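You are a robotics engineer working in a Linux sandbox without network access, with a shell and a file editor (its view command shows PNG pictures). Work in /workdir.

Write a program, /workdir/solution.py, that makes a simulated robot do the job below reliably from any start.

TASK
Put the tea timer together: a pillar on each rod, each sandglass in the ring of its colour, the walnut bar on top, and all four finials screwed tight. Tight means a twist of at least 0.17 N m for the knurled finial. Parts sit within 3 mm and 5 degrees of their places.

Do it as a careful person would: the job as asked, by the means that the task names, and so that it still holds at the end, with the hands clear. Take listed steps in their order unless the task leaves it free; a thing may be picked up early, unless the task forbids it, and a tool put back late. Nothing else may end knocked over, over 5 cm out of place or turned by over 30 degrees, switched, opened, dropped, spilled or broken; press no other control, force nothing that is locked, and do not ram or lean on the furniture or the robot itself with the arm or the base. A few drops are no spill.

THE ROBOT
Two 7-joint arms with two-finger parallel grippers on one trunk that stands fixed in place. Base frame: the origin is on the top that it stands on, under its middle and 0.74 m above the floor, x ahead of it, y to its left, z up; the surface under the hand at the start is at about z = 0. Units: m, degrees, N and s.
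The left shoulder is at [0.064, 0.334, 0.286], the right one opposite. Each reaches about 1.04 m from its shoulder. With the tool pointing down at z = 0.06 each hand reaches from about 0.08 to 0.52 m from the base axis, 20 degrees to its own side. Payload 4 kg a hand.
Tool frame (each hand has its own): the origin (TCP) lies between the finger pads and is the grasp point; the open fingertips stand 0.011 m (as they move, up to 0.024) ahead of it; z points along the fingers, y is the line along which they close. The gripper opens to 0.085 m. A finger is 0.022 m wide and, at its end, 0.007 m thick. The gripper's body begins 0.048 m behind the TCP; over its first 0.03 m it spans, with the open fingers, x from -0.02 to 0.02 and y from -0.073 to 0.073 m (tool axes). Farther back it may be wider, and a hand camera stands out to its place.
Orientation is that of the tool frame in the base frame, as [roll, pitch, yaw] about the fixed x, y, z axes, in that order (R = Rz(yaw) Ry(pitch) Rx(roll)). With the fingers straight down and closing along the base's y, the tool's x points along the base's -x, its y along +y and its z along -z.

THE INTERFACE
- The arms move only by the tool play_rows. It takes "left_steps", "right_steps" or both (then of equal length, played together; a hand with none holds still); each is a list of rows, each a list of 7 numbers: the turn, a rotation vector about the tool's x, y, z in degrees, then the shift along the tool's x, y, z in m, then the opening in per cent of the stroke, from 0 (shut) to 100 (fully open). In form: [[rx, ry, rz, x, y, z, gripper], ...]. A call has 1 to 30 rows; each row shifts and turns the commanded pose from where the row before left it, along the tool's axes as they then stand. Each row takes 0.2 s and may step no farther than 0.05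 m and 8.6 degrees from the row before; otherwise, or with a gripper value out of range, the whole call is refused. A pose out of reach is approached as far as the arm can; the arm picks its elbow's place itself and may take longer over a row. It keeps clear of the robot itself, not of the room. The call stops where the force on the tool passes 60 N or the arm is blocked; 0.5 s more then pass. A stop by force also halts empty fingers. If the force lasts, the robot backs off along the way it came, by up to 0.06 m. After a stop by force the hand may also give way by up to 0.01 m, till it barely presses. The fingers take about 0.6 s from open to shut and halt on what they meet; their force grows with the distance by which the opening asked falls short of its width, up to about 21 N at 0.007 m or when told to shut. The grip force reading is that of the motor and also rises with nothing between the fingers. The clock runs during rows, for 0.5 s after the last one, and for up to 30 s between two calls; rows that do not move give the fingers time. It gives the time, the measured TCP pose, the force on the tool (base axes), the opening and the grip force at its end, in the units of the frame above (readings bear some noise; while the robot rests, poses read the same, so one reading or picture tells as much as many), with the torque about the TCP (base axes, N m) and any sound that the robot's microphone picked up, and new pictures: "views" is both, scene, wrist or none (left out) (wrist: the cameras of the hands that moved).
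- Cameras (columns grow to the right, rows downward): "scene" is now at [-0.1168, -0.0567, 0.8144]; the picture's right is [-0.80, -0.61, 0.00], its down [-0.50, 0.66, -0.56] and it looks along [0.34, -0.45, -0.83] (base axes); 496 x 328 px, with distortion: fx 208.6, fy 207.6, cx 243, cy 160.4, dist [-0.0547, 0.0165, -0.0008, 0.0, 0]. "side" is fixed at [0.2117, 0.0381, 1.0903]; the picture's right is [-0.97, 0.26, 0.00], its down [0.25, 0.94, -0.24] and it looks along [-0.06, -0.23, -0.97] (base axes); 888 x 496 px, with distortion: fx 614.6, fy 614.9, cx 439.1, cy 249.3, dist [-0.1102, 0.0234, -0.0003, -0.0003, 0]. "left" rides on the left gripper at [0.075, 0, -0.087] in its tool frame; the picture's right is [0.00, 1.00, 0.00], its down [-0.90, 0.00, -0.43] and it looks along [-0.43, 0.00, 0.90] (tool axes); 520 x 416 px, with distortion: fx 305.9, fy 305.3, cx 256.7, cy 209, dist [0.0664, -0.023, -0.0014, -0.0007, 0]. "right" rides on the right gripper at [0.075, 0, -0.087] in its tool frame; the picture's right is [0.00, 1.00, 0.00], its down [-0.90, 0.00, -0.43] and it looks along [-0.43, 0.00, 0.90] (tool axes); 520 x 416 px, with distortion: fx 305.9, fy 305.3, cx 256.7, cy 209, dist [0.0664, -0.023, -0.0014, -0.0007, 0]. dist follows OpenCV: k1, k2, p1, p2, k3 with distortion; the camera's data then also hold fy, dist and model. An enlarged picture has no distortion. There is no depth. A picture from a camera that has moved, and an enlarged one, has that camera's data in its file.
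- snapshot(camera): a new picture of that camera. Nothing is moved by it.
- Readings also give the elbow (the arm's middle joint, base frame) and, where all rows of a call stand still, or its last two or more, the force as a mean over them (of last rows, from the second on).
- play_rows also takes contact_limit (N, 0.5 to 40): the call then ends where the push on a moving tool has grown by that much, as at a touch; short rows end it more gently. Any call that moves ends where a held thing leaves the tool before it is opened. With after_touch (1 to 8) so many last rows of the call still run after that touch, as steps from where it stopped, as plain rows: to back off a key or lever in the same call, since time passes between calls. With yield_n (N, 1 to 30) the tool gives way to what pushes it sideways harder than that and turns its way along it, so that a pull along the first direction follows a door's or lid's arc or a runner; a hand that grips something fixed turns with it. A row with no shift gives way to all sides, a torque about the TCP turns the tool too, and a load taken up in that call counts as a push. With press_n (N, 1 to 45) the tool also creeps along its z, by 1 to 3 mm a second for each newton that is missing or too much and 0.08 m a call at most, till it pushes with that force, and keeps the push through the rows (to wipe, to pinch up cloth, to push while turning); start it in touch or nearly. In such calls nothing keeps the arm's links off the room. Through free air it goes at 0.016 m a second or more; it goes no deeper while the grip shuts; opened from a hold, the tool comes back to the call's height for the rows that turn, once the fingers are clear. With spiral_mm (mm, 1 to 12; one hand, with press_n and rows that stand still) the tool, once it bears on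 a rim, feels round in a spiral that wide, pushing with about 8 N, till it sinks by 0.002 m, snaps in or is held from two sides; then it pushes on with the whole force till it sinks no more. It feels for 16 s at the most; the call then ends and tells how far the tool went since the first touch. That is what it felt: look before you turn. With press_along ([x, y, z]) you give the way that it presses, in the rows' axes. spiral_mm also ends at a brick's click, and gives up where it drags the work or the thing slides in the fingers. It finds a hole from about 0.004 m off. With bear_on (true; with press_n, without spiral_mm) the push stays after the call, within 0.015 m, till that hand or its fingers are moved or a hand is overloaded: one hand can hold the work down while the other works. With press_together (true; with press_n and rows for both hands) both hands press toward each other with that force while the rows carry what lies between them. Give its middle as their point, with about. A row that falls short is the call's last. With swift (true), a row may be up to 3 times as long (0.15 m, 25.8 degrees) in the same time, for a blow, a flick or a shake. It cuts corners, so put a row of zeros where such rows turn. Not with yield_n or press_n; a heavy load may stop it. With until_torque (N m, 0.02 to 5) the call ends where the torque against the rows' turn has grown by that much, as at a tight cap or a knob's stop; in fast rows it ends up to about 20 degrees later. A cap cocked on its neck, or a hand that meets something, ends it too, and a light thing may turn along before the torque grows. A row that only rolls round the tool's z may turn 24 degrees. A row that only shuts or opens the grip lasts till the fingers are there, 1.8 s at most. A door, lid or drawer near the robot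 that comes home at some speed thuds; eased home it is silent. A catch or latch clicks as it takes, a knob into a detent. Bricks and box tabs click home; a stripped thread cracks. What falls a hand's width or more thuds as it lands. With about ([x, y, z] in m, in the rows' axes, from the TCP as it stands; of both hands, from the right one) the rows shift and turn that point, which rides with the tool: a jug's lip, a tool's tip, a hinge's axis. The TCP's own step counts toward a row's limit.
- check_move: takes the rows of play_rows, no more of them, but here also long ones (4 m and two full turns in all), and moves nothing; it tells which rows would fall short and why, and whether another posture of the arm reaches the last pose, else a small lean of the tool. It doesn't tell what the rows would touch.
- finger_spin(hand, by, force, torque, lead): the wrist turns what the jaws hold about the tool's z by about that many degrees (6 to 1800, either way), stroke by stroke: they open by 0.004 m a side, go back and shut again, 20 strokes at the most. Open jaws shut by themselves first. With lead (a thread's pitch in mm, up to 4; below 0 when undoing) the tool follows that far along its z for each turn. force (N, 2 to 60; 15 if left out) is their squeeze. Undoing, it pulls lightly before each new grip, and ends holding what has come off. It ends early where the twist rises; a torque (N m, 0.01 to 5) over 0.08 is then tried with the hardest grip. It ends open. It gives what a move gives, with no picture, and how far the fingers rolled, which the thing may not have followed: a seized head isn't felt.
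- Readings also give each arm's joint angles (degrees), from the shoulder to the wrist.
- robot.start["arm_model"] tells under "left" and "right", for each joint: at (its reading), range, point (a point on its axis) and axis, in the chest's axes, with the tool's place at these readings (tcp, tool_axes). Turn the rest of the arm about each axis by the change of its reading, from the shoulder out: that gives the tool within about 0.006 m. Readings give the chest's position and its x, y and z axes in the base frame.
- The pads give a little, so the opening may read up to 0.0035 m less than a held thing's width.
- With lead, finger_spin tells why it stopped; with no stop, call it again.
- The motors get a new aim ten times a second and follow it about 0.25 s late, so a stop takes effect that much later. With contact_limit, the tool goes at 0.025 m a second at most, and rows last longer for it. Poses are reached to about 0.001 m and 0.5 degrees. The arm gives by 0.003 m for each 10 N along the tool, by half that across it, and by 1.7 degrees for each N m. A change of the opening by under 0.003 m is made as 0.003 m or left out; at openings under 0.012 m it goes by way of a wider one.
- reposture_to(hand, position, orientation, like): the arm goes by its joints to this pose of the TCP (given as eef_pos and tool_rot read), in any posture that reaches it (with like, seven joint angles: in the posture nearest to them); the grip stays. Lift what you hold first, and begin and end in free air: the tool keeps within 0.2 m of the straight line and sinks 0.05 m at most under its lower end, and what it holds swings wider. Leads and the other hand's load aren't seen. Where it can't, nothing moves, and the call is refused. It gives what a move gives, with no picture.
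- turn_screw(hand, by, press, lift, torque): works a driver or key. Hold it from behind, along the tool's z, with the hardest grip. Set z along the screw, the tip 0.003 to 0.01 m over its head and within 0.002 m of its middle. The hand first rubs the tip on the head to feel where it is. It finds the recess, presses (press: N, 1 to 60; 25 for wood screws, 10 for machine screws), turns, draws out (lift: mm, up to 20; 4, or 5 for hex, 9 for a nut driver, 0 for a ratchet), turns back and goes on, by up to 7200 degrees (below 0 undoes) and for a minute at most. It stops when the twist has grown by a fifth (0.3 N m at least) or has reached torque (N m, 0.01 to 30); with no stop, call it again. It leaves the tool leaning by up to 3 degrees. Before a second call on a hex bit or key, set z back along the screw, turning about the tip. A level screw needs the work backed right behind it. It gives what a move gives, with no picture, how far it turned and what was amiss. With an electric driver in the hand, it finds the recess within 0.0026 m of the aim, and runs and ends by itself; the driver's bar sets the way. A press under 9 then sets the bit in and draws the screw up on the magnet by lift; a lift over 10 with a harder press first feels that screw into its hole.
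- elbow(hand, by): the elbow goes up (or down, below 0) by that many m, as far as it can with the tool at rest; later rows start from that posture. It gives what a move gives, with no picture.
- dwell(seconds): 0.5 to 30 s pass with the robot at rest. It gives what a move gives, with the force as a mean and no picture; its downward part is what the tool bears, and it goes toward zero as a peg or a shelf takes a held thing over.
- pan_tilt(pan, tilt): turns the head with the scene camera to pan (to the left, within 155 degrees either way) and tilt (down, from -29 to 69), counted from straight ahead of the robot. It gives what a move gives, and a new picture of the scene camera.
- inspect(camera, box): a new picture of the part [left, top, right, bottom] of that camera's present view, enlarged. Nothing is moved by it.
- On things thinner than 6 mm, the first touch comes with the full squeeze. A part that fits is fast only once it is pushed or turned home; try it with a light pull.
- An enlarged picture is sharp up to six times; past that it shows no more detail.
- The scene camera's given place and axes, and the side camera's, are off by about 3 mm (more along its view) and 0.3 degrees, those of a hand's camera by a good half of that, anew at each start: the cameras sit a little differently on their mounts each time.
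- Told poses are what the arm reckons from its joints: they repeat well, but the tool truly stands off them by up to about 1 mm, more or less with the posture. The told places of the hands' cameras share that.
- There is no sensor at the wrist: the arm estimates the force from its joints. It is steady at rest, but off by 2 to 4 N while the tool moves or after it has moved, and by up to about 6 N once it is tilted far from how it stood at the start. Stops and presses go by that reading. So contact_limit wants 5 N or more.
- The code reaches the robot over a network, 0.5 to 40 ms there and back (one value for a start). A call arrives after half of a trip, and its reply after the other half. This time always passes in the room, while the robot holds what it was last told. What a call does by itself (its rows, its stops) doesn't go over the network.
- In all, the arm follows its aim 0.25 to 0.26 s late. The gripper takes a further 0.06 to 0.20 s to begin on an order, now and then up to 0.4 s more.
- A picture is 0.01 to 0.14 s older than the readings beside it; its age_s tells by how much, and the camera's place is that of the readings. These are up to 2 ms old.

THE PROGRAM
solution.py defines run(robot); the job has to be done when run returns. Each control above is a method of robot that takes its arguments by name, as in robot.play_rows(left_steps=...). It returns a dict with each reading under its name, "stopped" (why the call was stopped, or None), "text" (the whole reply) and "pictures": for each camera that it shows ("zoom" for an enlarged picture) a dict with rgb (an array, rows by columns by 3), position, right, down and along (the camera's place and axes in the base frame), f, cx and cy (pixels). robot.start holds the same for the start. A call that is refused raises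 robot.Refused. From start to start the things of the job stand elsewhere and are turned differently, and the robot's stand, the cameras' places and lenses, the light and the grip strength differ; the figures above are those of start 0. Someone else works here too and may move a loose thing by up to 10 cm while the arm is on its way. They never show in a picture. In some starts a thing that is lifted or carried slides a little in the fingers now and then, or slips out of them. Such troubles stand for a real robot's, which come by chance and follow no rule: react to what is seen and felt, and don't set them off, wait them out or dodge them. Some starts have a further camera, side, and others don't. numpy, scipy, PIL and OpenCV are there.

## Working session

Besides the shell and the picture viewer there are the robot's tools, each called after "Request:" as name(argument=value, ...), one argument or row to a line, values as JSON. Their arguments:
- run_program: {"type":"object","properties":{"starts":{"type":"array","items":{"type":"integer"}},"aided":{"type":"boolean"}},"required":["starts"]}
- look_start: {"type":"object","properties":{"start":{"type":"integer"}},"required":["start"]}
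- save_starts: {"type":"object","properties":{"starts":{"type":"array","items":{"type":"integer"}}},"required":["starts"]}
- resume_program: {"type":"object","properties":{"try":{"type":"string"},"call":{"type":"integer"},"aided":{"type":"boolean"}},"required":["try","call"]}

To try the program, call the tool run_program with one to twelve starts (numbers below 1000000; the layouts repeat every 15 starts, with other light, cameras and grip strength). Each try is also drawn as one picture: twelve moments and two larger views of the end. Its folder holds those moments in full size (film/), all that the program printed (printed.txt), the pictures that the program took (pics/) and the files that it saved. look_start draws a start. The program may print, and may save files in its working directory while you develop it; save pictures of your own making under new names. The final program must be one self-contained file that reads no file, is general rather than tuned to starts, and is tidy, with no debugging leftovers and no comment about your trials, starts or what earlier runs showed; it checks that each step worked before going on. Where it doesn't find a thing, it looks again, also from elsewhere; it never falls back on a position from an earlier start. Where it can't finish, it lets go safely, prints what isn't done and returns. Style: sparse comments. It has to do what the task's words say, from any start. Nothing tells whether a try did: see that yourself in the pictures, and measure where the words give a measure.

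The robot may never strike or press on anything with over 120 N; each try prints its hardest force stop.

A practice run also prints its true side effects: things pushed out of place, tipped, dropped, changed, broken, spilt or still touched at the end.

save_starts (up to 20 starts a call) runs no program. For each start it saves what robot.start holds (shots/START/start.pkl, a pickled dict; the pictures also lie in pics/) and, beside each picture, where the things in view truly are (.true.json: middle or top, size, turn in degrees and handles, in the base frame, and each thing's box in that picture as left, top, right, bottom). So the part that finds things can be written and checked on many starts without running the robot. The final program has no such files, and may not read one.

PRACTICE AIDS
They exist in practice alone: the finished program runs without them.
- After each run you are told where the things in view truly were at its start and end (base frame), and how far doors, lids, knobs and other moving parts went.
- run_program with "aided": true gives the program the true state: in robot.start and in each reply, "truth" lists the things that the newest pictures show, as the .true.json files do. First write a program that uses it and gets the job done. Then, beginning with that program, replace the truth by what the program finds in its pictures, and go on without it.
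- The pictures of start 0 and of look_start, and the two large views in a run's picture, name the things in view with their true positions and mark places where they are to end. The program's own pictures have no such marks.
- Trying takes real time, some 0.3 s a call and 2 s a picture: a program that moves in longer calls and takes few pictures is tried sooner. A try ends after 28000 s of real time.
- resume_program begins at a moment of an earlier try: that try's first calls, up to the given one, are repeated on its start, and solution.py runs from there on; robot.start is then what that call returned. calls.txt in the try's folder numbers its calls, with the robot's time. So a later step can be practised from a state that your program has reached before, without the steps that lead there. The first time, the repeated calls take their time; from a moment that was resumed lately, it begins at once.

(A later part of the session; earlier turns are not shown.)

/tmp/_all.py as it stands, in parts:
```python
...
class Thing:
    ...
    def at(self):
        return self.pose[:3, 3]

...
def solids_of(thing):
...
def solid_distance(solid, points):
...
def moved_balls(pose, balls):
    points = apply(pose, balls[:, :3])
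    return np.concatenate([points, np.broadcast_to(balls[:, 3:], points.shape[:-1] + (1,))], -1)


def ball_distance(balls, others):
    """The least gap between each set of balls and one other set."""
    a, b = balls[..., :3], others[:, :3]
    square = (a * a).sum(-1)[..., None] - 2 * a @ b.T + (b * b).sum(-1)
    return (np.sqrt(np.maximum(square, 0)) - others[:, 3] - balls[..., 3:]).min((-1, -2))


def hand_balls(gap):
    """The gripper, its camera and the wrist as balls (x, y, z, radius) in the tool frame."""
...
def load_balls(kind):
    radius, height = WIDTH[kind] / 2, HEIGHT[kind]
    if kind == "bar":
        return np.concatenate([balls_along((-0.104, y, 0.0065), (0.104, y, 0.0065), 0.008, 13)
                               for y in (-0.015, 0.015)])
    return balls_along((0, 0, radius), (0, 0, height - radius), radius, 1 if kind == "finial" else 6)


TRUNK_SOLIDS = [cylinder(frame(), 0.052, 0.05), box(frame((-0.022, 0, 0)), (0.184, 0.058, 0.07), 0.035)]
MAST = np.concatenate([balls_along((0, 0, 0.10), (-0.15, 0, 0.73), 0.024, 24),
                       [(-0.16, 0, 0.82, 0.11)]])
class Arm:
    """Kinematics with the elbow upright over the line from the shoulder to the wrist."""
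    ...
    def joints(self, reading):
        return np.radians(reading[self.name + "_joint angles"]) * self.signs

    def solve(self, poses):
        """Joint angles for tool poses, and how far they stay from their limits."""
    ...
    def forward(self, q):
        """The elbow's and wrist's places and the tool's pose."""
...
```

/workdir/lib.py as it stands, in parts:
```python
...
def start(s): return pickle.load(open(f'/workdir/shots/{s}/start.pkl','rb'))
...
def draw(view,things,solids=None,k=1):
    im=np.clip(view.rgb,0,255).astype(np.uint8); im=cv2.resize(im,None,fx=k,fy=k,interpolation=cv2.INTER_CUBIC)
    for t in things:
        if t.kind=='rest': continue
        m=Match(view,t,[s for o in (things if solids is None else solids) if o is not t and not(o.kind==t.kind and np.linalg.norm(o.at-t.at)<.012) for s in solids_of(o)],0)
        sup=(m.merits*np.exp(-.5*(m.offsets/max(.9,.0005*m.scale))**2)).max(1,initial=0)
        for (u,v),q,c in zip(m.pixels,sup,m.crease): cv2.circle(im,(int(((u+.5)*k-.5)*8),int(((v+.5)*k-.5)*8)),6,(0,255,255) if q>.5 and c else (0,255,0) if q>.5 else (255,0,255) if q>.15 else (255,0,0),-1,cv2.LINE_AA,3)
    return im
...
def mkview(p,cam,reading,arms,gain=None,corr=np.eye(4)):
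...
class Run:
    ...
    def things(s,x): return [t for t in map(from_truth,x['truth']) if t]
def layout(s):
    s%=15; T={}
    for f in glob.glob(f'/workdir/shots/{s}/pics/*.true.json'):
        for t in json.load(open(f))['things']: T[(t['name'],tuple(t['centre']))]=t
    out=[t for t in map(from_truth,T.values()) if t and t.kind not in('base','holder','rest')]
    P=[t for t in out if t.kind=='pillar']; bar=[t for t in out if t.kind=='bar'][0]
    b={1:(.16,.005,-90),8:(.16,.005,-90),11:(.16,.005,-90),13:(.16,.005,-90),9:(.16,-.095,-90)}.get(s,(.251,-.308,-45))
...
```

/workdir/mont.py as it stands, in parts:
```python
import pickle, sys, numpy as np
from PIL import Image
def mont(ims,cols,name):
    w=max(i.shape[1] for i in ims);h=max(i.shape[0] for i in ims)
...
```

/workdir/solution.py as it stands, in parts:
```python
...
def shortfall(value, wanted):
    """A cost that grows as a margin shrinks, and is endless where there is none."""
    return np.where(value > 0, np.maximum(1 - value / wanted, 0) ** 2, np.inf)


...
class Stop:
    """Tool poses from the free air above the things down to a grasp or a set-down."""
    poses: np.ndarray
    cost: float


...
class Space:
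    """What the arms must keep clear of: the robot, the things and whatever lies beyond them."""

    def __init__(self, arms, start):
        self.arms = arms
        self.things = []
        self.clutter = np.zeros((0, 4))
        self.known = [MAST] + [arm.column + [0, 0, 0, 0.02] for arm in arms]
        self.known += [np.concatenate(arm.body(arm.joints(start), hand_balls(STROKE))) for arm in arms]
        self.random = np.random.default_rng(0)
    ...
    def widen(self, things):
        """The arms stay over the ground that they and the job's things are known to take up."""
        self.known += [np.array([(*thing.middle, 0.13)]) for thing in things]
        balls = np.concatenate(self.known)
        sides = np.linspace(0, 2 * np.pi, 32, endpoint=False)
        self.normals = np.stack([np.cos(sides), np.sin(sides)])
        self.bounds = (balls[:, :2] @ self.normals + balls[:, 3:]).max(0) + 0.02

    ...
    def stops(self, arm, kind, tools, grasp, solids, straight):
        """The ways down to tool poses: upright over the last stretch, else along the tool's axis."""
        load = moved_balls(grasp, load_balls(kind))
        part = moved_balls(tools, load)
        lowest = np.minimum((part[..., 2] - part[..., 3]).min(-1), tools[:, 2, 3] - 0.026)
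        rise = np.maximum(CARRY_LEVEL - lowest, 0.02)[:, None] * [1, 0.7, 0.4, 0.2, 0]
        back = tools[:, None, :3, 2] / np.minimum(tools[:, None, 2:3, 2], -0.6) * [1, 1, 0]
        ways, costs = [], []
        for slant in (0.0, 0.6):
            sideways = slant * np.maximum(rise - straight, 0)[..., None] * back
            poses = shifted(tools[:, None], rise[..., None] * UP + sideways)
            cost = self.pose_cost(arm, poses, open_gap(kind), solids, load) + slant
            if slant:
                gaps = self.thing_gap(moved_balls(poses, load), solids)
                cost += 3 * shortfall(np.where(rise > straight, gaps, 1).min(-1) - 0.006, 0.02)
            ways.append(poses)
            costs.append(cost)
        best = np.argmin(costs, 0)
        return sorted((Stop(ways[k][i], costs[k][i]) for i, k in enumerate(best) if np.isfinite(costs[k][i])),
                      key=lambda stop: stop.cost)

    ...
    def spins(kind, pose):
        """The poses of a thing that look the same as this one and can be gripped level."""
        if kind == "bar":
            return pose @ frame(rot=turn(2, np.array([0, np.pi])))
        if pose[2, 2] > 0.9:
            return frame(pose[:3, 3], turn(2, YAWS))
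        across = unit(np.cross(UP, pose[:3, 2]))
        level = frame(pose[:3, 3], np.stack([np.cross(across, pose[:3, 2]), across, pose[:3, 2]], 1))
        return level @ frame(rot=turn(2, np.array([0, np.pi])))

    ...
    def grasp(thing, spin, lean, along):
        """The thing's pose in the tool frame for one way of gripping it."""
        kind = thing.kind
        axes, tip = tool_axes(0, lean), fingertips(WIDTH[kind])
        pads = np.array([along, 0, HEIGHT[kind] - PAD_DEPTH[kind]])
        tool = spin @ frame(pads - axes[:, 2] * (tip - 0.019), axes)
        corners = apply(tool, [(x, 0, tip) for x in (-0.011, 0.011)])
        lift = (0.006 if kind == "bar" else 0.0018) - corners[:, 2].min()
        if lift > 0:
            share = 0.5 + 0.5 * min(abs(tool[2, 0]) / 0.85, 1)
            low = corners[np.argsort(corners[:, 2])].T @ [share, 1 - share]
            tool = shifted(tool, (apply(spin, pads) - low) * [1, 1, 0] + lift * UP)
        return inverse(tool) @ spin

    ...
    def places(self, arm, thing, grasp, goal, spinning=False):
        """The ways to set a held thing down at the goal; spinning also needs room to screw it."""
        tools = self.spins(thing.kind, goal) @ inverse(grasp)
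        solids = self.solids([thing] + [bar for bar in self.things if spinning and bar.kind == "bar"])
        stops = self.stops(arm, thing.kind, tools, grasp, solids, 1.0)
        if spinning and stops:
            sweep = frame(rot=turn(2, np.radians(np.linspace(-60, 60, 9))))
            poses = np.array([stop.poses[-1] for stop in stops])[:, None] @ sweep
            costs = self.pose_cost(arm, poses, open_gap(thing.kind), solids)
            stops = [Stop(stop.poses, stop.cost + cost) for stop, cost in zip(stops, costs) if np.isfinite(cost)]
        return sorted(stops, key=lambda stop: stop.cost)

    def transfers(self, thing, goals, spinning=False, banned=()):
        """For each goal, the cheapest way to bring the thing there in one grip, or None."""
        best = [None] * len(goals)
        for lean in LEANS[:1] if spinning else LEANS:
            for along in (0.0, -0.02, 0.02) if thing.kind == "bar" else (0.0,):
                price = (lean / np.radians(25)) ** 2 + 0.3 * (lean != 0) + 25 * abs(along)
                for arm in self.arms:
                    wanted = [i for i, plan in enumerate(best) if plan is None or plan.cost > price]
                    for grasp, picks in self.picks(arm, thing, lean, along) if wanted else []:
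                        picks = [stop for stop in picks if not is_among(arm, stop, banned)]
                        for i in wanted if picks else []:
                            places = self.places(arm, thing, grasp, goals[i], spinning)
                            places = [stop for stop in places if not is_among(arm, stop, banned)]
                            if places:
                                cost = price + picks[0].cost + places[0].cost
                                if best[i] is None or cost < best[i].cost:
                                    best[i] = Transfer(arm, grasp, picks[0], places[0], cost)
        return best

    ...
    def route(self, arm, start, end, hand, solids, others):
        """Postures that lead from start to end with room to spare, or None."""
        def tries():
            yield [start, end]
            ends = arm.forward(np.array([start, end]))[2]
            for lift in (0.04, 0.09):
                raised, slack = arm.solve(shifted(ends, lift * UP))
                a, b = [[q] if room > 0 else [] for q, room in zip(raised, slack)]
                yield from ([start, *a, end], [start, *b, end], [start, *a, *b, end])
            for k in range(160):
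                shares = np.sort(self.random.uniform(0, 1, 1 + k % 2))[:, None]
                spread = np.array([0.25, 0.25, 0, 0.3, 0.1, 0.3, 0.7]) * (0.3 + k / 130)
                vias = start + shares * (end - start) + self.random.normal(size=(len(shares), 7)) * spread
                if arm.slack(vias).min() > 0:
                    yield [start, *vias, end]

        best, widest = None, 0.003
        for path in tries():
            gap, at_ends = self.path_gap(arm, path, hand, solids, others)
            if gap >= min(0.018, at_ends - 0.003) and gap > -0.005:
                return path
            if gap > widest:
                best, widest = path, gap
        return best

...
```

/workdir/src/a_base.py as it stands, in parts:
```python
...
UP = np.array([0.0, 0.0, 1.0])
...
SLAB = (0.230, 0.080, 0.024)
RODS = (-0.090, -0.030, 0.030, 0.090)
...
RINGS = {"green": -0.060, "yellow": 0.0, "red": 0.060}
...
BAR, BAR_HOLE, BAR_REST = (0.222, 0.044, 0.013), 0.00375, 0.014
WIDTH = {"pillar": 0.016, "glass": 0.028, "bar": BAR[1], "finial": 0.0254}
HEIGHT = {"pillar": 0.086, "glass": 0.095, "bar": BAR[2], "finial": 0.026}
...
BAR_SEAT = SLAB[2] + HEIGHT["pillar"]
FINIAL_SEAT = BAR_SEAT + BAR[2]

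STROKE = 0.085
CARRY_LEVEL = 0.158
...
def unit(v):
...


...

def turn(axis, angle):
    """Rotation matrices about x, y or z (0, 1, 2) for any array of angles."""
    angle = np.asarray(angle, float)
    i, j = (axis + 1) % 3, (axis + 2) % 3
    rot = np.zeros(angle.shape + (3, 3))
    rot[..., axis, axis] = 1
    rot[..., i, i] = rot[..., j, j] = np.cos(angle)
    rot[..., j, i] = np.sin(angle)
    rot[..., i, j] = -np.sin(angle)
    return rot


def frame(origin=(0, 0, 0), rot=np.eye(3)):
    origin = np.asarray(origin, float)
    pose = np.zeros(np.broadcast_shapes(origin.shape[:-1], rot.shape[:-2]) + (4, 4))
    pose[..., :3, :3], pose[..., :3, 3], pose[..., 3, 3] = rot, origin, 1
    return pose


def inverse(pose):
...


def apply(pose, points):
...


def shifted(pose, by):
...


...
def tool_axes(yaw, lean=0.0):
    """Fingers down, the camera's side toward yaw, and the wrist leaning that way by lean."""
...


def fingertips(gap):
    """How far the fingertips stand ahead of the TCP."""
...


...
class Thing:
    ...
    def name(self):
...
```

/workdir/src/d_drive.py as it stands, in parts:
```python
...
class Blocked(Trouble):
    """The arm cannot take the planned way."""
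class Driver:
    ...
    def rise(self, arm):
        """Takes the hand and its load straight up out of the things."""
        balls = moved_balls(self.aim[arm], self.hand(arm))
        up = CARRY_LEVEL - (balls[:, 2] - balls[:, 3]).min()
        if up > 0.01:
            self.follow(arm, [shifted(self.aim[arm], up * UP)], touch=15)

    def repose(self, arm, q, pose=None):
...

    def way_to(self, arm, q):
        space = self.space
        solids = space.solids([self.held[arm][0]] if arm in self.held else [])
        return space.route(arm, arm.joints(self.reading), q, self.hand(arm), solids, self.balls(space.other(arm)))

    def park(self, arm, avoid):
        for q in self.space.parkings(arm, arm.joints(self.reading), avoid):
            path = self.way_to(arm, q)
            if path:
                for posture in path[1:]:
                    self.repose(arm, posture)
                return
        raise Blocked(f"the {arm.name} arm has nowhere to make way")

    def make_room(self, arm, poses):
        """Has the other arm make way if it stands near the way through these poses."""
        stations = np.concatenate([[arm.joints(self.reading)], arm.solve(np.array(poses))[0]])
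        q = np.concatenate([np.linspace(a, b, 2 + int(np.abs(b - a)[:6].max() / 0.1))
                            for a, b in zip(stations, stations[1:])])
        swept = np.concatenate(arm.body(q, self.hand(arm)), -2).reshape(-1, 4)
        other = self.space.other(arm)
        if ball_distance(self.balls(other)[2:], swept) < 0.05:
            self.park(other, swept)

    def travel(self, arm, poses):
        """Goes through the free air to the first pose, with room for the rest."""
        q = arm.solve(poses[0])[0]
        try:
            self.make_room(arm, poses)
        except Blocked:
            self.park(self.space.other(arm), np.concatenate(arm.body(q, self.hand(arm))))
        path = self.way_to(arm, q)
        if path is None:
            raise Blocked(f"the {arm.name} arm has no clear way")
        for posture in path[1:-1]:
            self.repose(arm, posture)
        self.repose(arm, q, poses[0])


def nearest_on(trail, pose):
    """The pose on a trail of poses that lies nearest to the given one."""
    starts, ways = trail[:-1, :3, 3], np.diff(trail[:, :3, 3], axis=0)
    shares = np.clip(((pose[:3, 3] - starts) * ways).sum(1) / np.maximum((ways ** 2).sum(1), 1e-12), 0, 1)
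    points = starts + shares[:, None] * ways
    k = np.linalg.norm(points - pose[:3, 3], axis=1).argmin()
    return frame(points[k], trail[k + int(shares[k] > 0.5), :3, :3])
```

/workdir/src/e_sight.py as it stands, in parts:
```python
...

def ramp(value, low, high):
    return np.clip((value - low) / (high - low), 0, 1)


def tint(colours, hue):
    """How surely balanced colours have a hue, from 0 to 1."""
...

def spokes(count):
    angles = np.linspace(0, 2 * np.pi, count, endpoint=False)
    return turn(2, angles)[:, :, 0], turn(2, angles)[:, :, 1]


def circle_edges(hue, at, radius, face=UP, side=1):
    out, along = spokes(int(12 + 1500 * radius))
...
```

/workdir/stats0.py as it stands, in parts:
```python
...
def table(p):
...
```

```bash
cd /workdir
cat > src/c_plan.py <<'EOF'


# ---------------------------------------------------------------- planning

YAWS = np.radians(np.arange(0, 360, 15))
LEANS = np.radians([0, -10, 10, -20, 20, -30, 30, -40, 40, -50, 50, -60])
PAD_DEPTH = {"pillar": 0.013, "glass": 0.007, "bar": 0.001, "finial": 0.020}
ARM_GAP = 0.026


def open_gap(kind):
    return WIDTH[kind] + (0.022 if kind == "bar" else 0.018)


def shortfall(value, wanted):
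    """A cost that grows as a margin shrinks, and is endless where there is none."""
    return np.where(value > 0, np.maximum(1 - value / wanted, 0) ** 2, np.inf)


def lowest(balls):
    return (balls[..., 2] - balls[..., 3]).min(-1)


def sweep(postures):
    """The postures passed on joint moves through the given ones."""
    return np.concatenate([np.linspace(a, b, 2 + int(np.abs(b - a)[:6].max() / 0.04 + abs(b[6] - a[6]) / 0.2))
                           for a, b in zip(postures, postures[1:])])


@dataclass
class Stop:
    """Tool poses from the free air above the things down to a grasp or a set-down."""
    poses: np.ndarray
    cost: float


@dataclass
class Transfer:
    arm: Arm
    grasp: np.ndarray
    pick: Stop
    place: Stop
    cost: float


class Space:
    """What the arms must keep clear of: the robot, the things and whatever lies beyond them."""

    def __init__(self, arms, start):
        self.arms = arms
        self.things, self.refused = [], []
        self.clutter = np.zeros((0, 4))
        self.known = [MAST] + [arm.column + [0, 0, 0, 0.02] for arm in arms]
        self.known += [np.concatenate(arm.body(arm.joints(start), hand_balls(STROKE))) for arm in arms]
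        self.random = np.random.default_rng(0)
        self.widen([])

    def widen(self, things):
        """The arms stay over the ground that they and the job's things are known to take up."""
        self.known += [np.array([(*thing.middle, 0.13)]) for thing in things]
        balls = np.concatenate(self.known)
        self.normals = spokes(32)[0][:, :2].T
        self.bounds = (balls[:, :2] @ self.normals + balls[:, 3:]).max(0) + 0.02

    def other(self, arm):
        return self.arms[1 - self.arms.index(arm)]

    def solids(self, without=()):
        return [solid for thing in self.things if thing not in without for solid in solids_of(thing)]

    @staticmethod
    def thing_gap(balls, solids):
        gap = np.ones(balls.shape[:-2])
        low, high = balls[..., :3].reshape(-1, 3).min(0), balls[..., :3].reshape(-1, 3).max(0)
        for solid in solids:
            middle = -solid[0][:3, 3] @ solid[0][:3, :3]
            if np.linalg.norm(middle - np.clip(middle, low, high)) < np.linalg.norm(solid[1]) + 0.07:
                gap = np.minimum(gap, (solid_distance(solid, balls[..., :3]) - balls[..., 3]).min(-1))
        return gap

    def clutter_gap(self, balls):
        low, high = balls[..., :3].reshape(-1, 3).min(0), balls[..., :3].reshape(-1, 3).max(0)
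        near = self.clutter[(np.abs(self.clutter[:, :3] - np.clip(self.clutter[:, :3], low, high)) < 0.08).all(1)]
        return ball_distance(balls, near) if len(near) else np.ones(balls.shape[:-2])

    def fixture_gap(self, balls):
        posts = np.concatenate([MAST] + [arm.column for arm in self.arms])
        return np.minimum(ball_distance(balls, posts), self.thing_gap(balls, TRUNK_SOLIDS))

    def robot_gap(self, arm, q, hand):
        """The room left toward the bounds and toward the gaps that the robot keeps to itself."""
        upper, fore, hand = arm.body(q, hand)
        whole = np.concatenate([upper[..., 2:, :], fore, hand], -2)
        own = np.linalg.norm(hand[..., :, None, :3] - upper[..., None, 1:7, :3], axis=-1)
        return np.min([ball_distance(whole, MAST) - 0.008,
                       ball_distance(whole, self.other(arm).column) - 0.021,
                       ball_distance(hand, arm.column) - 0.013,
                       self.thing_gap(hand, TRUNK_SOLIDS),
                       (own - hand[..., 3:] - upper[..., None, 1:7, 3]).min((-1, -2)) - 0.005,
                       (self.bounds - whole[..., :2] @ self.normals - whole[..., 3:]).min((-1, -2))], 0)

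    def pose_cost(self, arm, poses, gap, solids):
        """The cost of each row of tool poses."""
        q, slack = arm.solve(poses)
        cost = 3 * shortfall(slack.min(-1) - np.radians(1), np.radians(7))
        cost[np.abs(np.diff(q, axis=-2)).max((-1, -2), initial=0) > np.radians(50)] = np.inf
        for other, pose in self.refused:
            cost[(other is arm) & (np.abs(poses - pose).max((-1, -2)) < 0.03).any(-1)] = np.inf
        live = np.isfinite(cost)
        if not live.any():
            return cost
        q, hand = q[live], hand_balls(gap)
        balls = moved_balls(poses[live], hand)
        room = np.minimum(self.thing_gap(balls, solids), lowest(balls[..., hand[:, 3] > 0.015, :]))
        extra = 6 * shortfall(room.min(-1) - 0.001, 0.014)
        extra += 5 * shortfall(self.robot_gap(arm, q, hand).min(-1) - 0.001, 0.022)
        extra += 12 * shortfall(np.maximum(self.clutter_gap(balls).min(-1) + 0.01, 1e-3), 0.035)
        extra += 2 * shortfall(np.abs(q[..., 5]).min(-1) + 1e-3, np.radians(25))
        cost[live] += extra + 0.15 * (q[..., 6] ** 2).max(-1) / np.pi
        return cost

    def stops(self, arm, kind, tools, grasp, solids, straight):
        """The ways down to tool poses: upright over the last stretch, else along the tool's axis."""
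        load = moved_balls(grasp, load_balls(kind))
        hand = np.concatenate([hand_balls(open_gap(kind)), load])
        rise = np.maximum(CARRY_LEVEL - lowest(moved_balls(tools, hand)), 0.02)[:, None] * [1, 0.7, 0.4, 0.22, 0]
        back = tools[:, None, :3, 2] / np.minimum(tools[:, None, 2:3, 2], -0.6) * [1, 1, 0]
        ways, costs = [], []
        for slant in (0.0, 0.6):
            poses = shifted(tools[:, None], rise[..., None] * UP + slant * np.maximum(rise - straight, 0)[..., None] * back)
            cost = self.pose_cost(arm, poses, open_gap(kind), solids) + slant
            gaps = self.fixture_gap(moved_balls(poses, load))
            cost += 3 * shortfall(gaps.min(-1) + np.maximum(0.003 - gaps[:, -1], 0), 0.01)
            if slant:
                gaps = self.thing_gap(moved_balls(poses, load), solids)
                cost += 3 * shortfall(np.where(rise > straight, gaps, 1).min(-1) - 0.006, 0.02)
            ways.append(poses)
            costs.append(cost)
        best = np.argmin(costs, 0)
        return sorted((Stop(ways[k][i], costs[k][i]) for i, k in enumerate(best) if np.isfinite(costs[k][i])),
                      key=lambda stop: stop.cost)

    @staticmethod
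    def spins(kind, pose):
        """The poses of a thing that look the same as this one and can be gripped level."""
        if kind == "bar":
            return pose @ frame(rot=turn(2, np.array([0, np.pi])))
        if pose[2, 2] > 0.9:
            return frame(pose[:3, 3], turn(2, YAWS))
        across = unit(np.cross(UP, pose[:3, 2]))
        level = frame(pose[:3, 3], np.stack([np.cross(across, pose[:3, 2]), across, pose[:3, 2]], 1))
        ends = [level] + [level @ frame((0, 0, HEIGHT[kind]), turn(1, np.pi))] * (kind == "pillar")
        return np.array([end @ frame(rot=turn(2, angle)) for end in ends for angle in (0, np.pi)])

    @staticmethod
    def grasp(kind, spin, lean, along):
        """The thing's pose in the tool frame for one way of gripping it."""
        axes, tip = tool_axes(0, lean), fingertips(WIDTH[kind])
        pads = np.array([along, 0, HEIGHT[kind] - PAD_DEPTH[kind]])
        tool = spin @ frame(pads - axes[:, 2] * (tip - 0.019), axes)
        corners = apply(tool, [(x, 0, tip) for x in (-0.011, 0.011)])
        floor = max(lowest(moved_balls(spin, load_balls(kind))) - 0.008 * (kind == "bar"), 0)
        lift = floor + 0.0018 - corners[:, 2].min()
        if lift > 0:
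            share = 0.5 + 0.5 * min(abs(tool[2, 0]) / 0.85, 1)
            low = corners[np.argsort(corners[:, 2])].T @ [share, 1 - share]
            tool = shifted(tool, (apply(spin, pads) - low) * [1, 1, 0] + lift * UP)
        return inverse(tool) @ spin

    def picks(self, arm, thing, lean, along):
        """Pairs of a grasp and the best way to take the thing with it."""
        spins, solids = self.spins(thing.kind, thing.pose), self.solids([thing])
        straight = 0.04 if thing.kind == "pillar" else 0.02
        for group in [spins] if thing.upright else spins[:, None]:
            grasp = self.grasp(thing.kind, group[0], lean, along)
            tools = group @ inverse(grasp)
            if tools[0, 2, 2] < -0.48:
                yield from ((grasp, stop) for stop in self.stops(arm, thing.kind, tools, grasp, solids, straight)[:1])

    def places(self, arm, thing, grasp, goal, spinning):
        """The ways to set a held thing down at the goal; spinning also needs room to screw it."""
        tools = self.spins(thing.kind, goal) @ inverse(grasp)
        solids = self.solids([thing] + [bar for bar in self.things if spinning and bar.kind == "bar"])
        stops = self.stops(arm, thing.kind, tools, grasp, solids, 1.0)
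        if spinning and stops:
            rolls = frame(rot=turn(2, np.radians(np.linspace(-45, 45, 7))))
            poses = np.array([stop.poses[-1] for stop in stops])[:, None] @ rolls
            costs = self.pose_cost(arm, poses, open_gap(thing.kind), solids) / 2
            stops = [Stop(stop.poses, stop.cost + cost) for stop, cost in zip(stops, costs) if np.isfinite(cost)]
        return sorted(stops, key=lambda stop: stop.cost)

    def transfers(self, thing, goals, spinning=False, limit=np.inf):
        """For each goal, the cheapest way to bring the thing there in one grip, or None."""
        best = [None] * len(goals)
        if spinning and not thing.upright:
            return best
        for lean in LEANS[:1] if spinning else LEANS:
            for along in (0.0, -0.02, 0.02) if thing.kind == "bar" else (0.0,):
                price = 0.3 * (lean != 0) + 25 * abs(along) + (lean / np.radians(25 if thing.upright else 45)) ** 2
                for arm in self.arms:
                    bars = np.array([limit if plan is None else plan.cost for plan in best])
                    for grasp, pick in self.picks(arm, thing, lean, along) if price < bars.max() else []:
                        for i in np.flatnonzero(price + pick.cost < bars):
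                            for place in self.places(arm, thing, grasp, goals[i], spinning)[:1]:
                                cost = price + pick.cost + place.cost
                                if cost < bars[i]:
                                    best[i], bars[i] = Transfer(arm, grasp, pick, place, cost), cost
        return best

    def lookouts(self, arm, point, mount, level):
        """Tool poses, the best first, from which the hand's camera has the point before it."""
        leans, reaches = np.radians([0, -17, 20, -35, 35, -55]), np.array([0.3, 0.37, 0.46])
        yaw, lean, reach = [values.ravel() for values in np.meshgrid(YAWS[::2], leans, reaches)]
        axes = tool_axes(yaw, lean)
        ahead = apply(mount, reach[:, None] * unit(np.array([0, -0.15, 1])))
        poses = frame(point - (axes @ ahead[..., None])[..., 0], axes)
        costs = self.pose_cost(arm, poses[:, None], STROKE, self.solids()) + 4 * reach + lean ** 2
        costs[lowest(moved_balls(poses, hand_balls(STROKE))) < level] = np.inf
        return [Stop(poses[i:i + 1], costs[i]) for i in np.argsort(costs) if np.isfinite(costs[i])]

    def margins(self, arm, q, hand, solids, others):
        """For each posture, the room toward the robot, the things, the other arm and the ground."""
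        body = arm.body(q, hand)
        return np.stack([self.robot_gap(arm, q, hand),
                         np.minimum(self.thing_gap(body[2], solids), self.clutter_gap(body[2])) - 0.005,
                         ball_distance(np.concatenate(body, -2)[..., 1:, :], others) - ARM_GAP,
                         lowest(body[2]) - CARRY_LEVEL + 0.025], -1)

    def route(self, arm, start, end, hand, solids, others):
        """Postures that lead from start to end with room to spare, or None."""
        ends = np.array([start, end])
        at_ends = self.margins(arm, ends, hand, solids, others) - 0.002

        def clear(q, wanted):
            away = np.abs(q[:, None] - ends)[..., :6].max(-1)
            needed = np.minimum((at_ends + 0.02 * away[..., None]).min(1), wanted)
            return (self.margins(arm, q, hand, solids, others) >= needed).all(-1)

        def linked(a, b, wanted):
            q = sweep([a, b])
            return clear(q[::4], wanted).all() and clear(q, wanted).all()

        spread = np.array([0.3, 0.3, 0, 0.35, 0.12, 0.3, 0.9]) * np.linspace(0.15, 1.8, 700)[:, None]
        for wanted in (0.012, 0.002):
            if linked(start, end, wanted):
                return [start, end]
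            vias = start + self.random.uniform(size=(700, 1)) * (end - start) + self.random.normal(size=(700, 7)) * spread
            vias = vias[(arm.slack(vias) > 0.02) & (arm.forward(vias)[2][:, 2, 2] < -0.45)]
            trees = [[[start]], [[end]]]
            for via in vias[clear(vias, wanted)][:110]:
                branches = []
                for tree in trees:
                    nearest = sorted(tree[1:], key=lambda branch: np.abs(branch[-1] - via).sum())[:2]
                    branch = next((b for b in tree[:1] + nearest if linked(b[-1], via, wanted)), None)
                    if branch:
                        branches.append(branch)
                        tree.append(branch + [via])
                if len(branches) == 2:
                    return branches[0] + [via] + branches[1][::-1]
        return None

    def parkings(self, arm, now, avoid, spare):
        """Postures that leave room for the balls to avoid, and if possible for the spare ones; the best first."""
        shapes = np.radians([(12, 92, 76), (0, 100, 80), (-15, 105, 90), (28, 70, 82), (-28, 110, 98)])
        q = np.array([(yaw, a, 0, b, 0, c, roll) for yaw in np.radians(np.arange(-130, 131, 10))
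                      for a, b, c in shapes for roll in (np.clip(now[6], -2.3, 2.3), 0.0)])
        room = self.robot_gap(arm, q, hand_balls(STROKE))
        q, room = q[room > 0.003], room[room > 0.003]
        bodies = np.concatenate(arm.body(q, hand_balls(STROKE)), -2)[:, 2:]
        cost = 2 * shortfall(room, 0.04) + 0.3 * np.abs(q - now).max(-1)
        cost += 8 * shortfall(np.array([ball_distance(body, avoid) for body in bodies]) - ARM_GAP, 0.06)
        cost += 4 * ramp(np.array([ball_distance(body, spare) for body in bodies]), 0.07, -0.07)
        return [q[i] for i in np.argsort(cost)[:5] if np.isfinite(cost[i])]
EOF
python3 - <<'EOF'
s=open('/workdir/src/e_sight.py').read()
r='''def ramp(value, low, high):
    return np.clip((value - low) / (high - low), 0, 1)


'''
sp='''def spokes(count):
    angles = np.linspace(0, 2 * np.pi, count, endpoint=False)
    return turn(2, angles)[:, :, 0], turn(2, angles)[:, :, 1]


'''
s=s.replace(r,'').replace(sp,''); open('/workdir/src/e_sight.py','w').write(s)
s=open('/workdir/src/a_base.py').read()
s=s.replace("def turn(axis",r+"def turn(axis").replace("def frame(origin",sp.replace('    angles =','    """Level directions all around, and the directions across them."""\n    angles =')+"def frame(origin")
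s=s.replace("FINIAL_SEAT = BAR_SEAT + BAR[2]\n","FINIAL_SEAT = BAR_SEAT + BAR[2]\nTHREAD_START, PITCH = 0.1285, 0.001\n")
open('/workdir/src/a_base.py','w').write(s)

s=open('/workdir/src/d_drive.py').read()
a=s.index("    def way_to(self"); b=s.index("def nearest_on")
s=s[:a]+'''    def way_to(self, arm, q):
        space = self.space
        solids = space.solids([self.held[arm][0]] if arm in self.held else [])
        return space.route(arm, arm.joints(self.reading), q, self.hand(arm), solids, self.balls(space.other(arm)))

    def go(self, arm, path, pose=None):
        """Goes through the postures in legs short enough for the tool to keep near a straight line."""
        postures = [q for a, b in zip(path, path[1:]) for q in np.linspace(a, b, 2 + int(np.abs(b - a)[:6].max()))[1:]]
        for q in postures[:-1]:
            self.repose(arm, q)
        self.repose(arm, postures[-1], pose)

    def park(self, arm, avoid, spare):
        for q in self.space.parkings(arm, arm.joints(self.reading), avoid, spare):
            path = self.way_to(arm, q)
            if path:
                self.go(arm, path)
                return True
        return False

    def bulk(self, arm, postures):
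        return np.concatenate(arm.body(np.array(postures), self.hand(arm)), -2).reshape(-1, 4)

    def make_room(self, arm, poses, anyway=False):
        """Has the other arm make way if it stands near the way through these poses."""
        other, stations = self.space.other(arm), arm.solve(poses)[0]
        avoid, spare = self.bulk(arm, stations), self.bulk(arm, sweep([arm.joints(self.reading), *stations])[::3])
        if anyway or ball_distance(self.balls(other)[2:], spare) < ARM_GAP + 0.025:
            if not self.park(other, avoid, spare) and arm not in self.held:
                self.park(arm, self.balls(other), other.column + [0.15, 0, 0.1, 0.3])
                self.park(other, avoid, spare)

    def travel(self, arm, poses):
        """Goes through the free air to the first pose, with room for the rest."""
        q = arm.solve(poses[0])[0]
        for anyway in (False, True):
            self.make_room(arm, poses, anyway)
            if ball_distance(self.balls(self.space.other(arm))[2:], self.bulk(arm, [q])) > ARM_GAP - 0.005:
                path = self.way_to(arm, q)
                if path:
                    return self.go(arm, path, poses[0])
        raise Blocked(f"the {arm.name} arm has no clear way")


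'''+s[b:]
s=s.replace("up = CARRY_LEVEL - (balls[:, 2] - balls[:, 3]).min()","up = CARRY_LEVEL - lowest(balls)")
open('/workdir/src/d_drive.py','w').write(s)
EOF
cat > tplan.py <<'EOF'
from lib import *
def desc(p):
    if p is None: return '-'
    t=p.pick.poses[-1]; return f"{p.arm.name[0]}{np.degrees(np.arcsin(t[2,0]))*-1:.0f}:{p.cost:.1f}"
if __name__=='__main__':
  for s in range(15):
    st=start(s); arms=[Arm(h,st) for h in('left','right')]
    S=Space(arms,st); S.things=layout(s); S.widen(S.things); base=S.things[0].pose
    t0=time.time(); out=f'{s}'
    for kind in ('pillar','glass','bar','finial'):
        line=[]
        ts=[t for t in S.things if t.kind==kind]
        for t in ts:
            goals={'pillar':[base@frame((x,0,SLAB[2])) for x in RODS],'glass':[base@frame((RINGS.get(t.colour,0),0,0.018))],'bar':[base@frame((0,0,BAR_SEAT))],'finial':[base@frame((x,0,THREAD_START)) for x in RODS]}[kind]
            pl=S.transfers(t,goals,kind=='finial')
            txt=' '.join(map(desc,pl)) if kind=='finial' else desc(min(pl,key=lambda p:p.cost if p else 99))
            if all(p is None for p in pl) : txt='relay '+desc(S.transfers(t,[base@frame((0.0,0.13,0))])[0])
            line.append(txt)
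        for i,t in enumerate(ts):
            t.pose={'pillar':base@frame((RODS[i],0,SLAB[2])),'glass':base@frame((RINGS.get(t.colour,0),0,0.018)),'bar':base@frame((0,0,BAR_SEAT)),'finial':t.pose}[kind]
        out+=' '+kind[0].upper()+' '+'|'.join(line)
    print(out,'t',round(time.time()-t0,1))
EOF
python3 tplan.py
```

```text
0 P l20:2.0|l-0:0.2|l-0:0.1|l-0:0.1 G l-0:0.0|l-10:0.5|r10:0.7 B r10:0.9 F - r-0:4.4 r-0:0.5 r-0:0.1|- r-0:4.3 r-0:0.3 r-0:0.0|- r-0:8.1 r-0:4.1 r-0:3.8|- r-0:4.4 r-0:0.4 r-0:0.1 t 1.9
1 P r-0:0.4|r-0:0.1|r-0:0.1|r-0:0.1 G l30:3.6|r-0:0.2|r10:0.7 B l-0:0.0 F relay l10:0.5|relay r40:3.4|l-0:0.0 l-0:0.0 l-0:0.0 l-0:0.0|l-0:0.0 l-0:0.0 l-0:0.0 l-0:0.0 t 1.6
2 P l-0:0.4|l-0:0.1|l-0:0.1|l-0:0.1 G l-0:0.0|r40:6.5|r-0:1.0 B r10:0.9 F - r-0:5.0 r-0:1.0 r-0:0.7|- r-0:4.3 r-0:0.3 r-0:0.0|- r-0:4.4 r-0:0.4 r-0:0.1|- r-0:5.1 r-0:1.1 r-0:0.8 t 2.0
3 P l-0:0.7|l-0:0.2|l-0:0.1|r-0:0.1 G l-0:0.0|l-10:0.5|r10:0.5 B r10:1.0 F - r-0:7.4 r-0:3.3 r-0:3.0|- r-0:4.4 r-0:0.3 r-0:0.0|- r-0:5.0 r-0:0.9 r-0:0.6|- r-0:4.4 r-0:0.3 r-0:0.0 t 1.8
4 P l-0:0.2|l-0:0.1|r-0:0.1|l-0:0.1 G l-0:0.6|l-10:0.5|r30:2.0 B r10:1.0 F - r-0:5.8 r-0:1.8 r-0:1.5|- r-0:4.3 r-0:0.3 r-0:0.0|- r-0:4.5 r-0:0.5 r-0:0.2|- r-0:4.4 r-0:0.4 r-0:0.1 t 1.9
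5 P l-0:0.1|l-0:0.1|r-0:0.1|r-0:0.1 G l-0:0.0|l10:1.3|r10:0.5 B r10:1.0 F - r-0:6.7 r-0:0.4 r-0:0.1|- r-0:6.6 r-0:0.3 r-0:0.0|- r-0:6.9 r-0:0.6 r-0:0.3|- r-0:6.6 r-0:0.3 r-0:0.0 t 1.7
6 P l-0:0.4|l-0:0.1|l-0:0.1|l-0:0.1 G l-0:0.1|r20:1.0|l20:1.2 B r10:1.0 F - r-0:4.5 r-0:0.6 r-0:0.3|- r-0:5.5 r-0:1.6 r-0:1.3|- r-0:6.9 r-0:2.9 r-0:2.6|- r-0:4.3 r-0:0.4 r-0:0.1 t 1.8
7 P l-0:0.3|l-0:0.1|l-0:0.1|l-0:0.1 G l-0:2.9|l-10:0.7|l20:1.2 B r10:0.9 F relay r20:0.9|- r-0:4.3 r-0:0.4 r-0:0.1|- r-0:4.5 r-0:0.5 r-0:0.2|- r-0:4.8 r-0:0.9 r-0:0.6 t 1.9
8 P r-0:0.6|r-0:0.1|r-0:0.1|r-0:0.1 G l-0:0.0|l30:8.2|r20:1.5 B l-0:0.0 F relay l10:0.5|l-0:0.3 l-0:0.3 l-0:0.3 l-0:0.3|l-0:0.1 l-0:0.1 l-0:0.1 l-0:0.1|l-0:1.7 l-0:1.7 l-0:1.7 l-0:1.7 t 1.5
9 P r-0:0.2|r-0:0.1|r-0:0.1|r-0:0.1 G l-0:0.0|r20:6.1|r10:0.9 B l-0:0.0 F l-0:1.0 l-0:1.0 l-0:1.0 l-0:1.0|relay r40:8.1|relay -|relay r40:13.0 t 2.6
10 P l-0:0.2|l-0:0.1|l-0:0.1|r-0:0.1 G l-0:0.1|l-10:0.6|r10:0.5 B r10:0.9 F - r-0:4.9 r-0:1.0 r-0:0.6|- r-0:5.0 r-0:1.0 r-0:0.7|- r-0:4.3 r-0:0.3 r-0:0.0|- r-0:4.5 r-0:0.5 r-0:0.2 t 1.9
11 P r-0:0.4|r-0:0.1|r-0:0.1|r-0:0.1 G l-0:0.0|r10:0.6|r-0:0.0 B l-0:0.0 F l-0:0.0 l-0:0.0 l-0:0.0 l-0:0.0|l-0:0.3 l-0:0.3 l-0:0.3 l-0:0.3|l-0:0.0 l-0:0.0 l-0:0.0 l-0:0.0|relay l10:0.6 t 1.2
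12 P l-0:0.4|l-0:0.1|l-0:0.1|r-0:0.1 G l-0:0.0|l-10:0.5|r10:0.5 B r10:0.9 F - r-0:4.6 r-0:0.6 r-0:0.3|- r-0:4.3 r-0:0.3 r-0:0.0|- r-0:4.7 r-0:0.8 r-0:0.5|- r-0:5.1 r-0:1.1 r-0:0.8 t 1.9
13 P r-0:0.3|r-0:0.1|r-0:0.1|r-0:0.1 G r-0:0.0|r10:0.6|r10:0.9 B l-0:0.9 F l-0:0.0 l-0:0.0 l-0:0.0 l-0:0.0|relay r40:4.5|l-0:4.0 l-0:4.0 l-0:3.9 l-0:3.9|relay r40:4.7 t 1.5
14 P l-0:0.2|l-0:0.1|l-0:0.1|r-0:0.1 G l-0:0.2|l10:0.9|r10:0.5 B r10:0.9 F - r-0:5.3 r-0:1.2 r-0:0.9|- r-0:4.4 r-0:0.3 r-0:0.0|- r-0:4.7 r-0:0.6 r-0:0.3|- r-0:4.4 r-0:0.3 r-0:0.0 t 1.8
```

```bash
cd /workdir && wc -l src/*.py
python3 - <<'EOF'
from lib import *
for s in (9,8,13,1,2,7):
    print(s,[(t.name[:6],t.at[:2].round(3).tolist()) for t in layout(s) if t.kind in('finial','glass','bar')])
st=start(9); arms=[Arm(h,st) for h in('left','right')]
v=mkview(st['pictures']['side'],'side',st,arms)
Image.fromarray(st['pictures']['side']['rgb']).save('pics/a.png')
EOF
```

```text
  131 src/a_base.py
  144 src/b_arm.py
  273 src/c_plan.py
  172 src/d_drive.py
  330 src/e_sight.py
 1050 total
9 [('green ', [0.308, 0.173]), ('yellow', [0.035, 0.248]), ('red sa', [0.194, 0.269]), ('walnut', [0.292, -0.303]), ('finial', [0.065, -0.189]), ('finial', [0.02, -0.259]), ('finial', [0.124, -0.265]), ('finial', [0.068, -0.254])]
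8 [('green ', [0.335, 0.291]), ('yellow', [-0.009, 0.286]), ('red sa', [0.175, 0.334]), ('walnut', [0.236, -0.26]), ('finial', [-0.027, -0.114]), ('finial', [0.007, -0.196]), ('finial', [0.084, -0.163]), ('finial', [0.132, -0.167])]
13 [('green ', [0.221, 0.288]), ('yellow', [0.147, 0.255]), ('red sa', [0.209, 0.353]), ('walnut', [0.192, -0.272]), ('finial', [-0.013, -0.166]), ('finial', [0.067, -0.24]), ('finial', [-0.014, -0.101]), ('finial', [0.115, -0.259])]
1 [('green ', [0.141, 0.377]), ('yellow', [0.014, 0.196]), ('red sa', [0.219, 0.341]), ('walnut', [0.313, -0.286]), ('finial', [-0.023, -0.102]), ('finial', [0.01, -0.25]), ('finial', [0.169, -0.198]), ('finial', [0.246, -0.142])]
2 [('green ', [0.129, 0.037]), ('yellow', [-0.009, -0.278]), ('red sa', [0.067, -0.062]), ('walnut', [0.48, -0.426]), ('finial', [0.297, -0.477]), ('finial', [0.458, -0.562]), ('finial', [0.331, -0.539]), ('finial', [0.262, -0.518])]
7 [('green ', [0.086, 0.021]), ('yellow', [-0.02, -0.21]), ('red sa', [0.029, -0.091]), ('walnut', [0.502, -0.33]), ('finial', [0.194, -0.483]), ('finial', [0.303, -0.598]), ('finial', [0.365, -0.45]), ('finial', [0.252, -0.545])]
```

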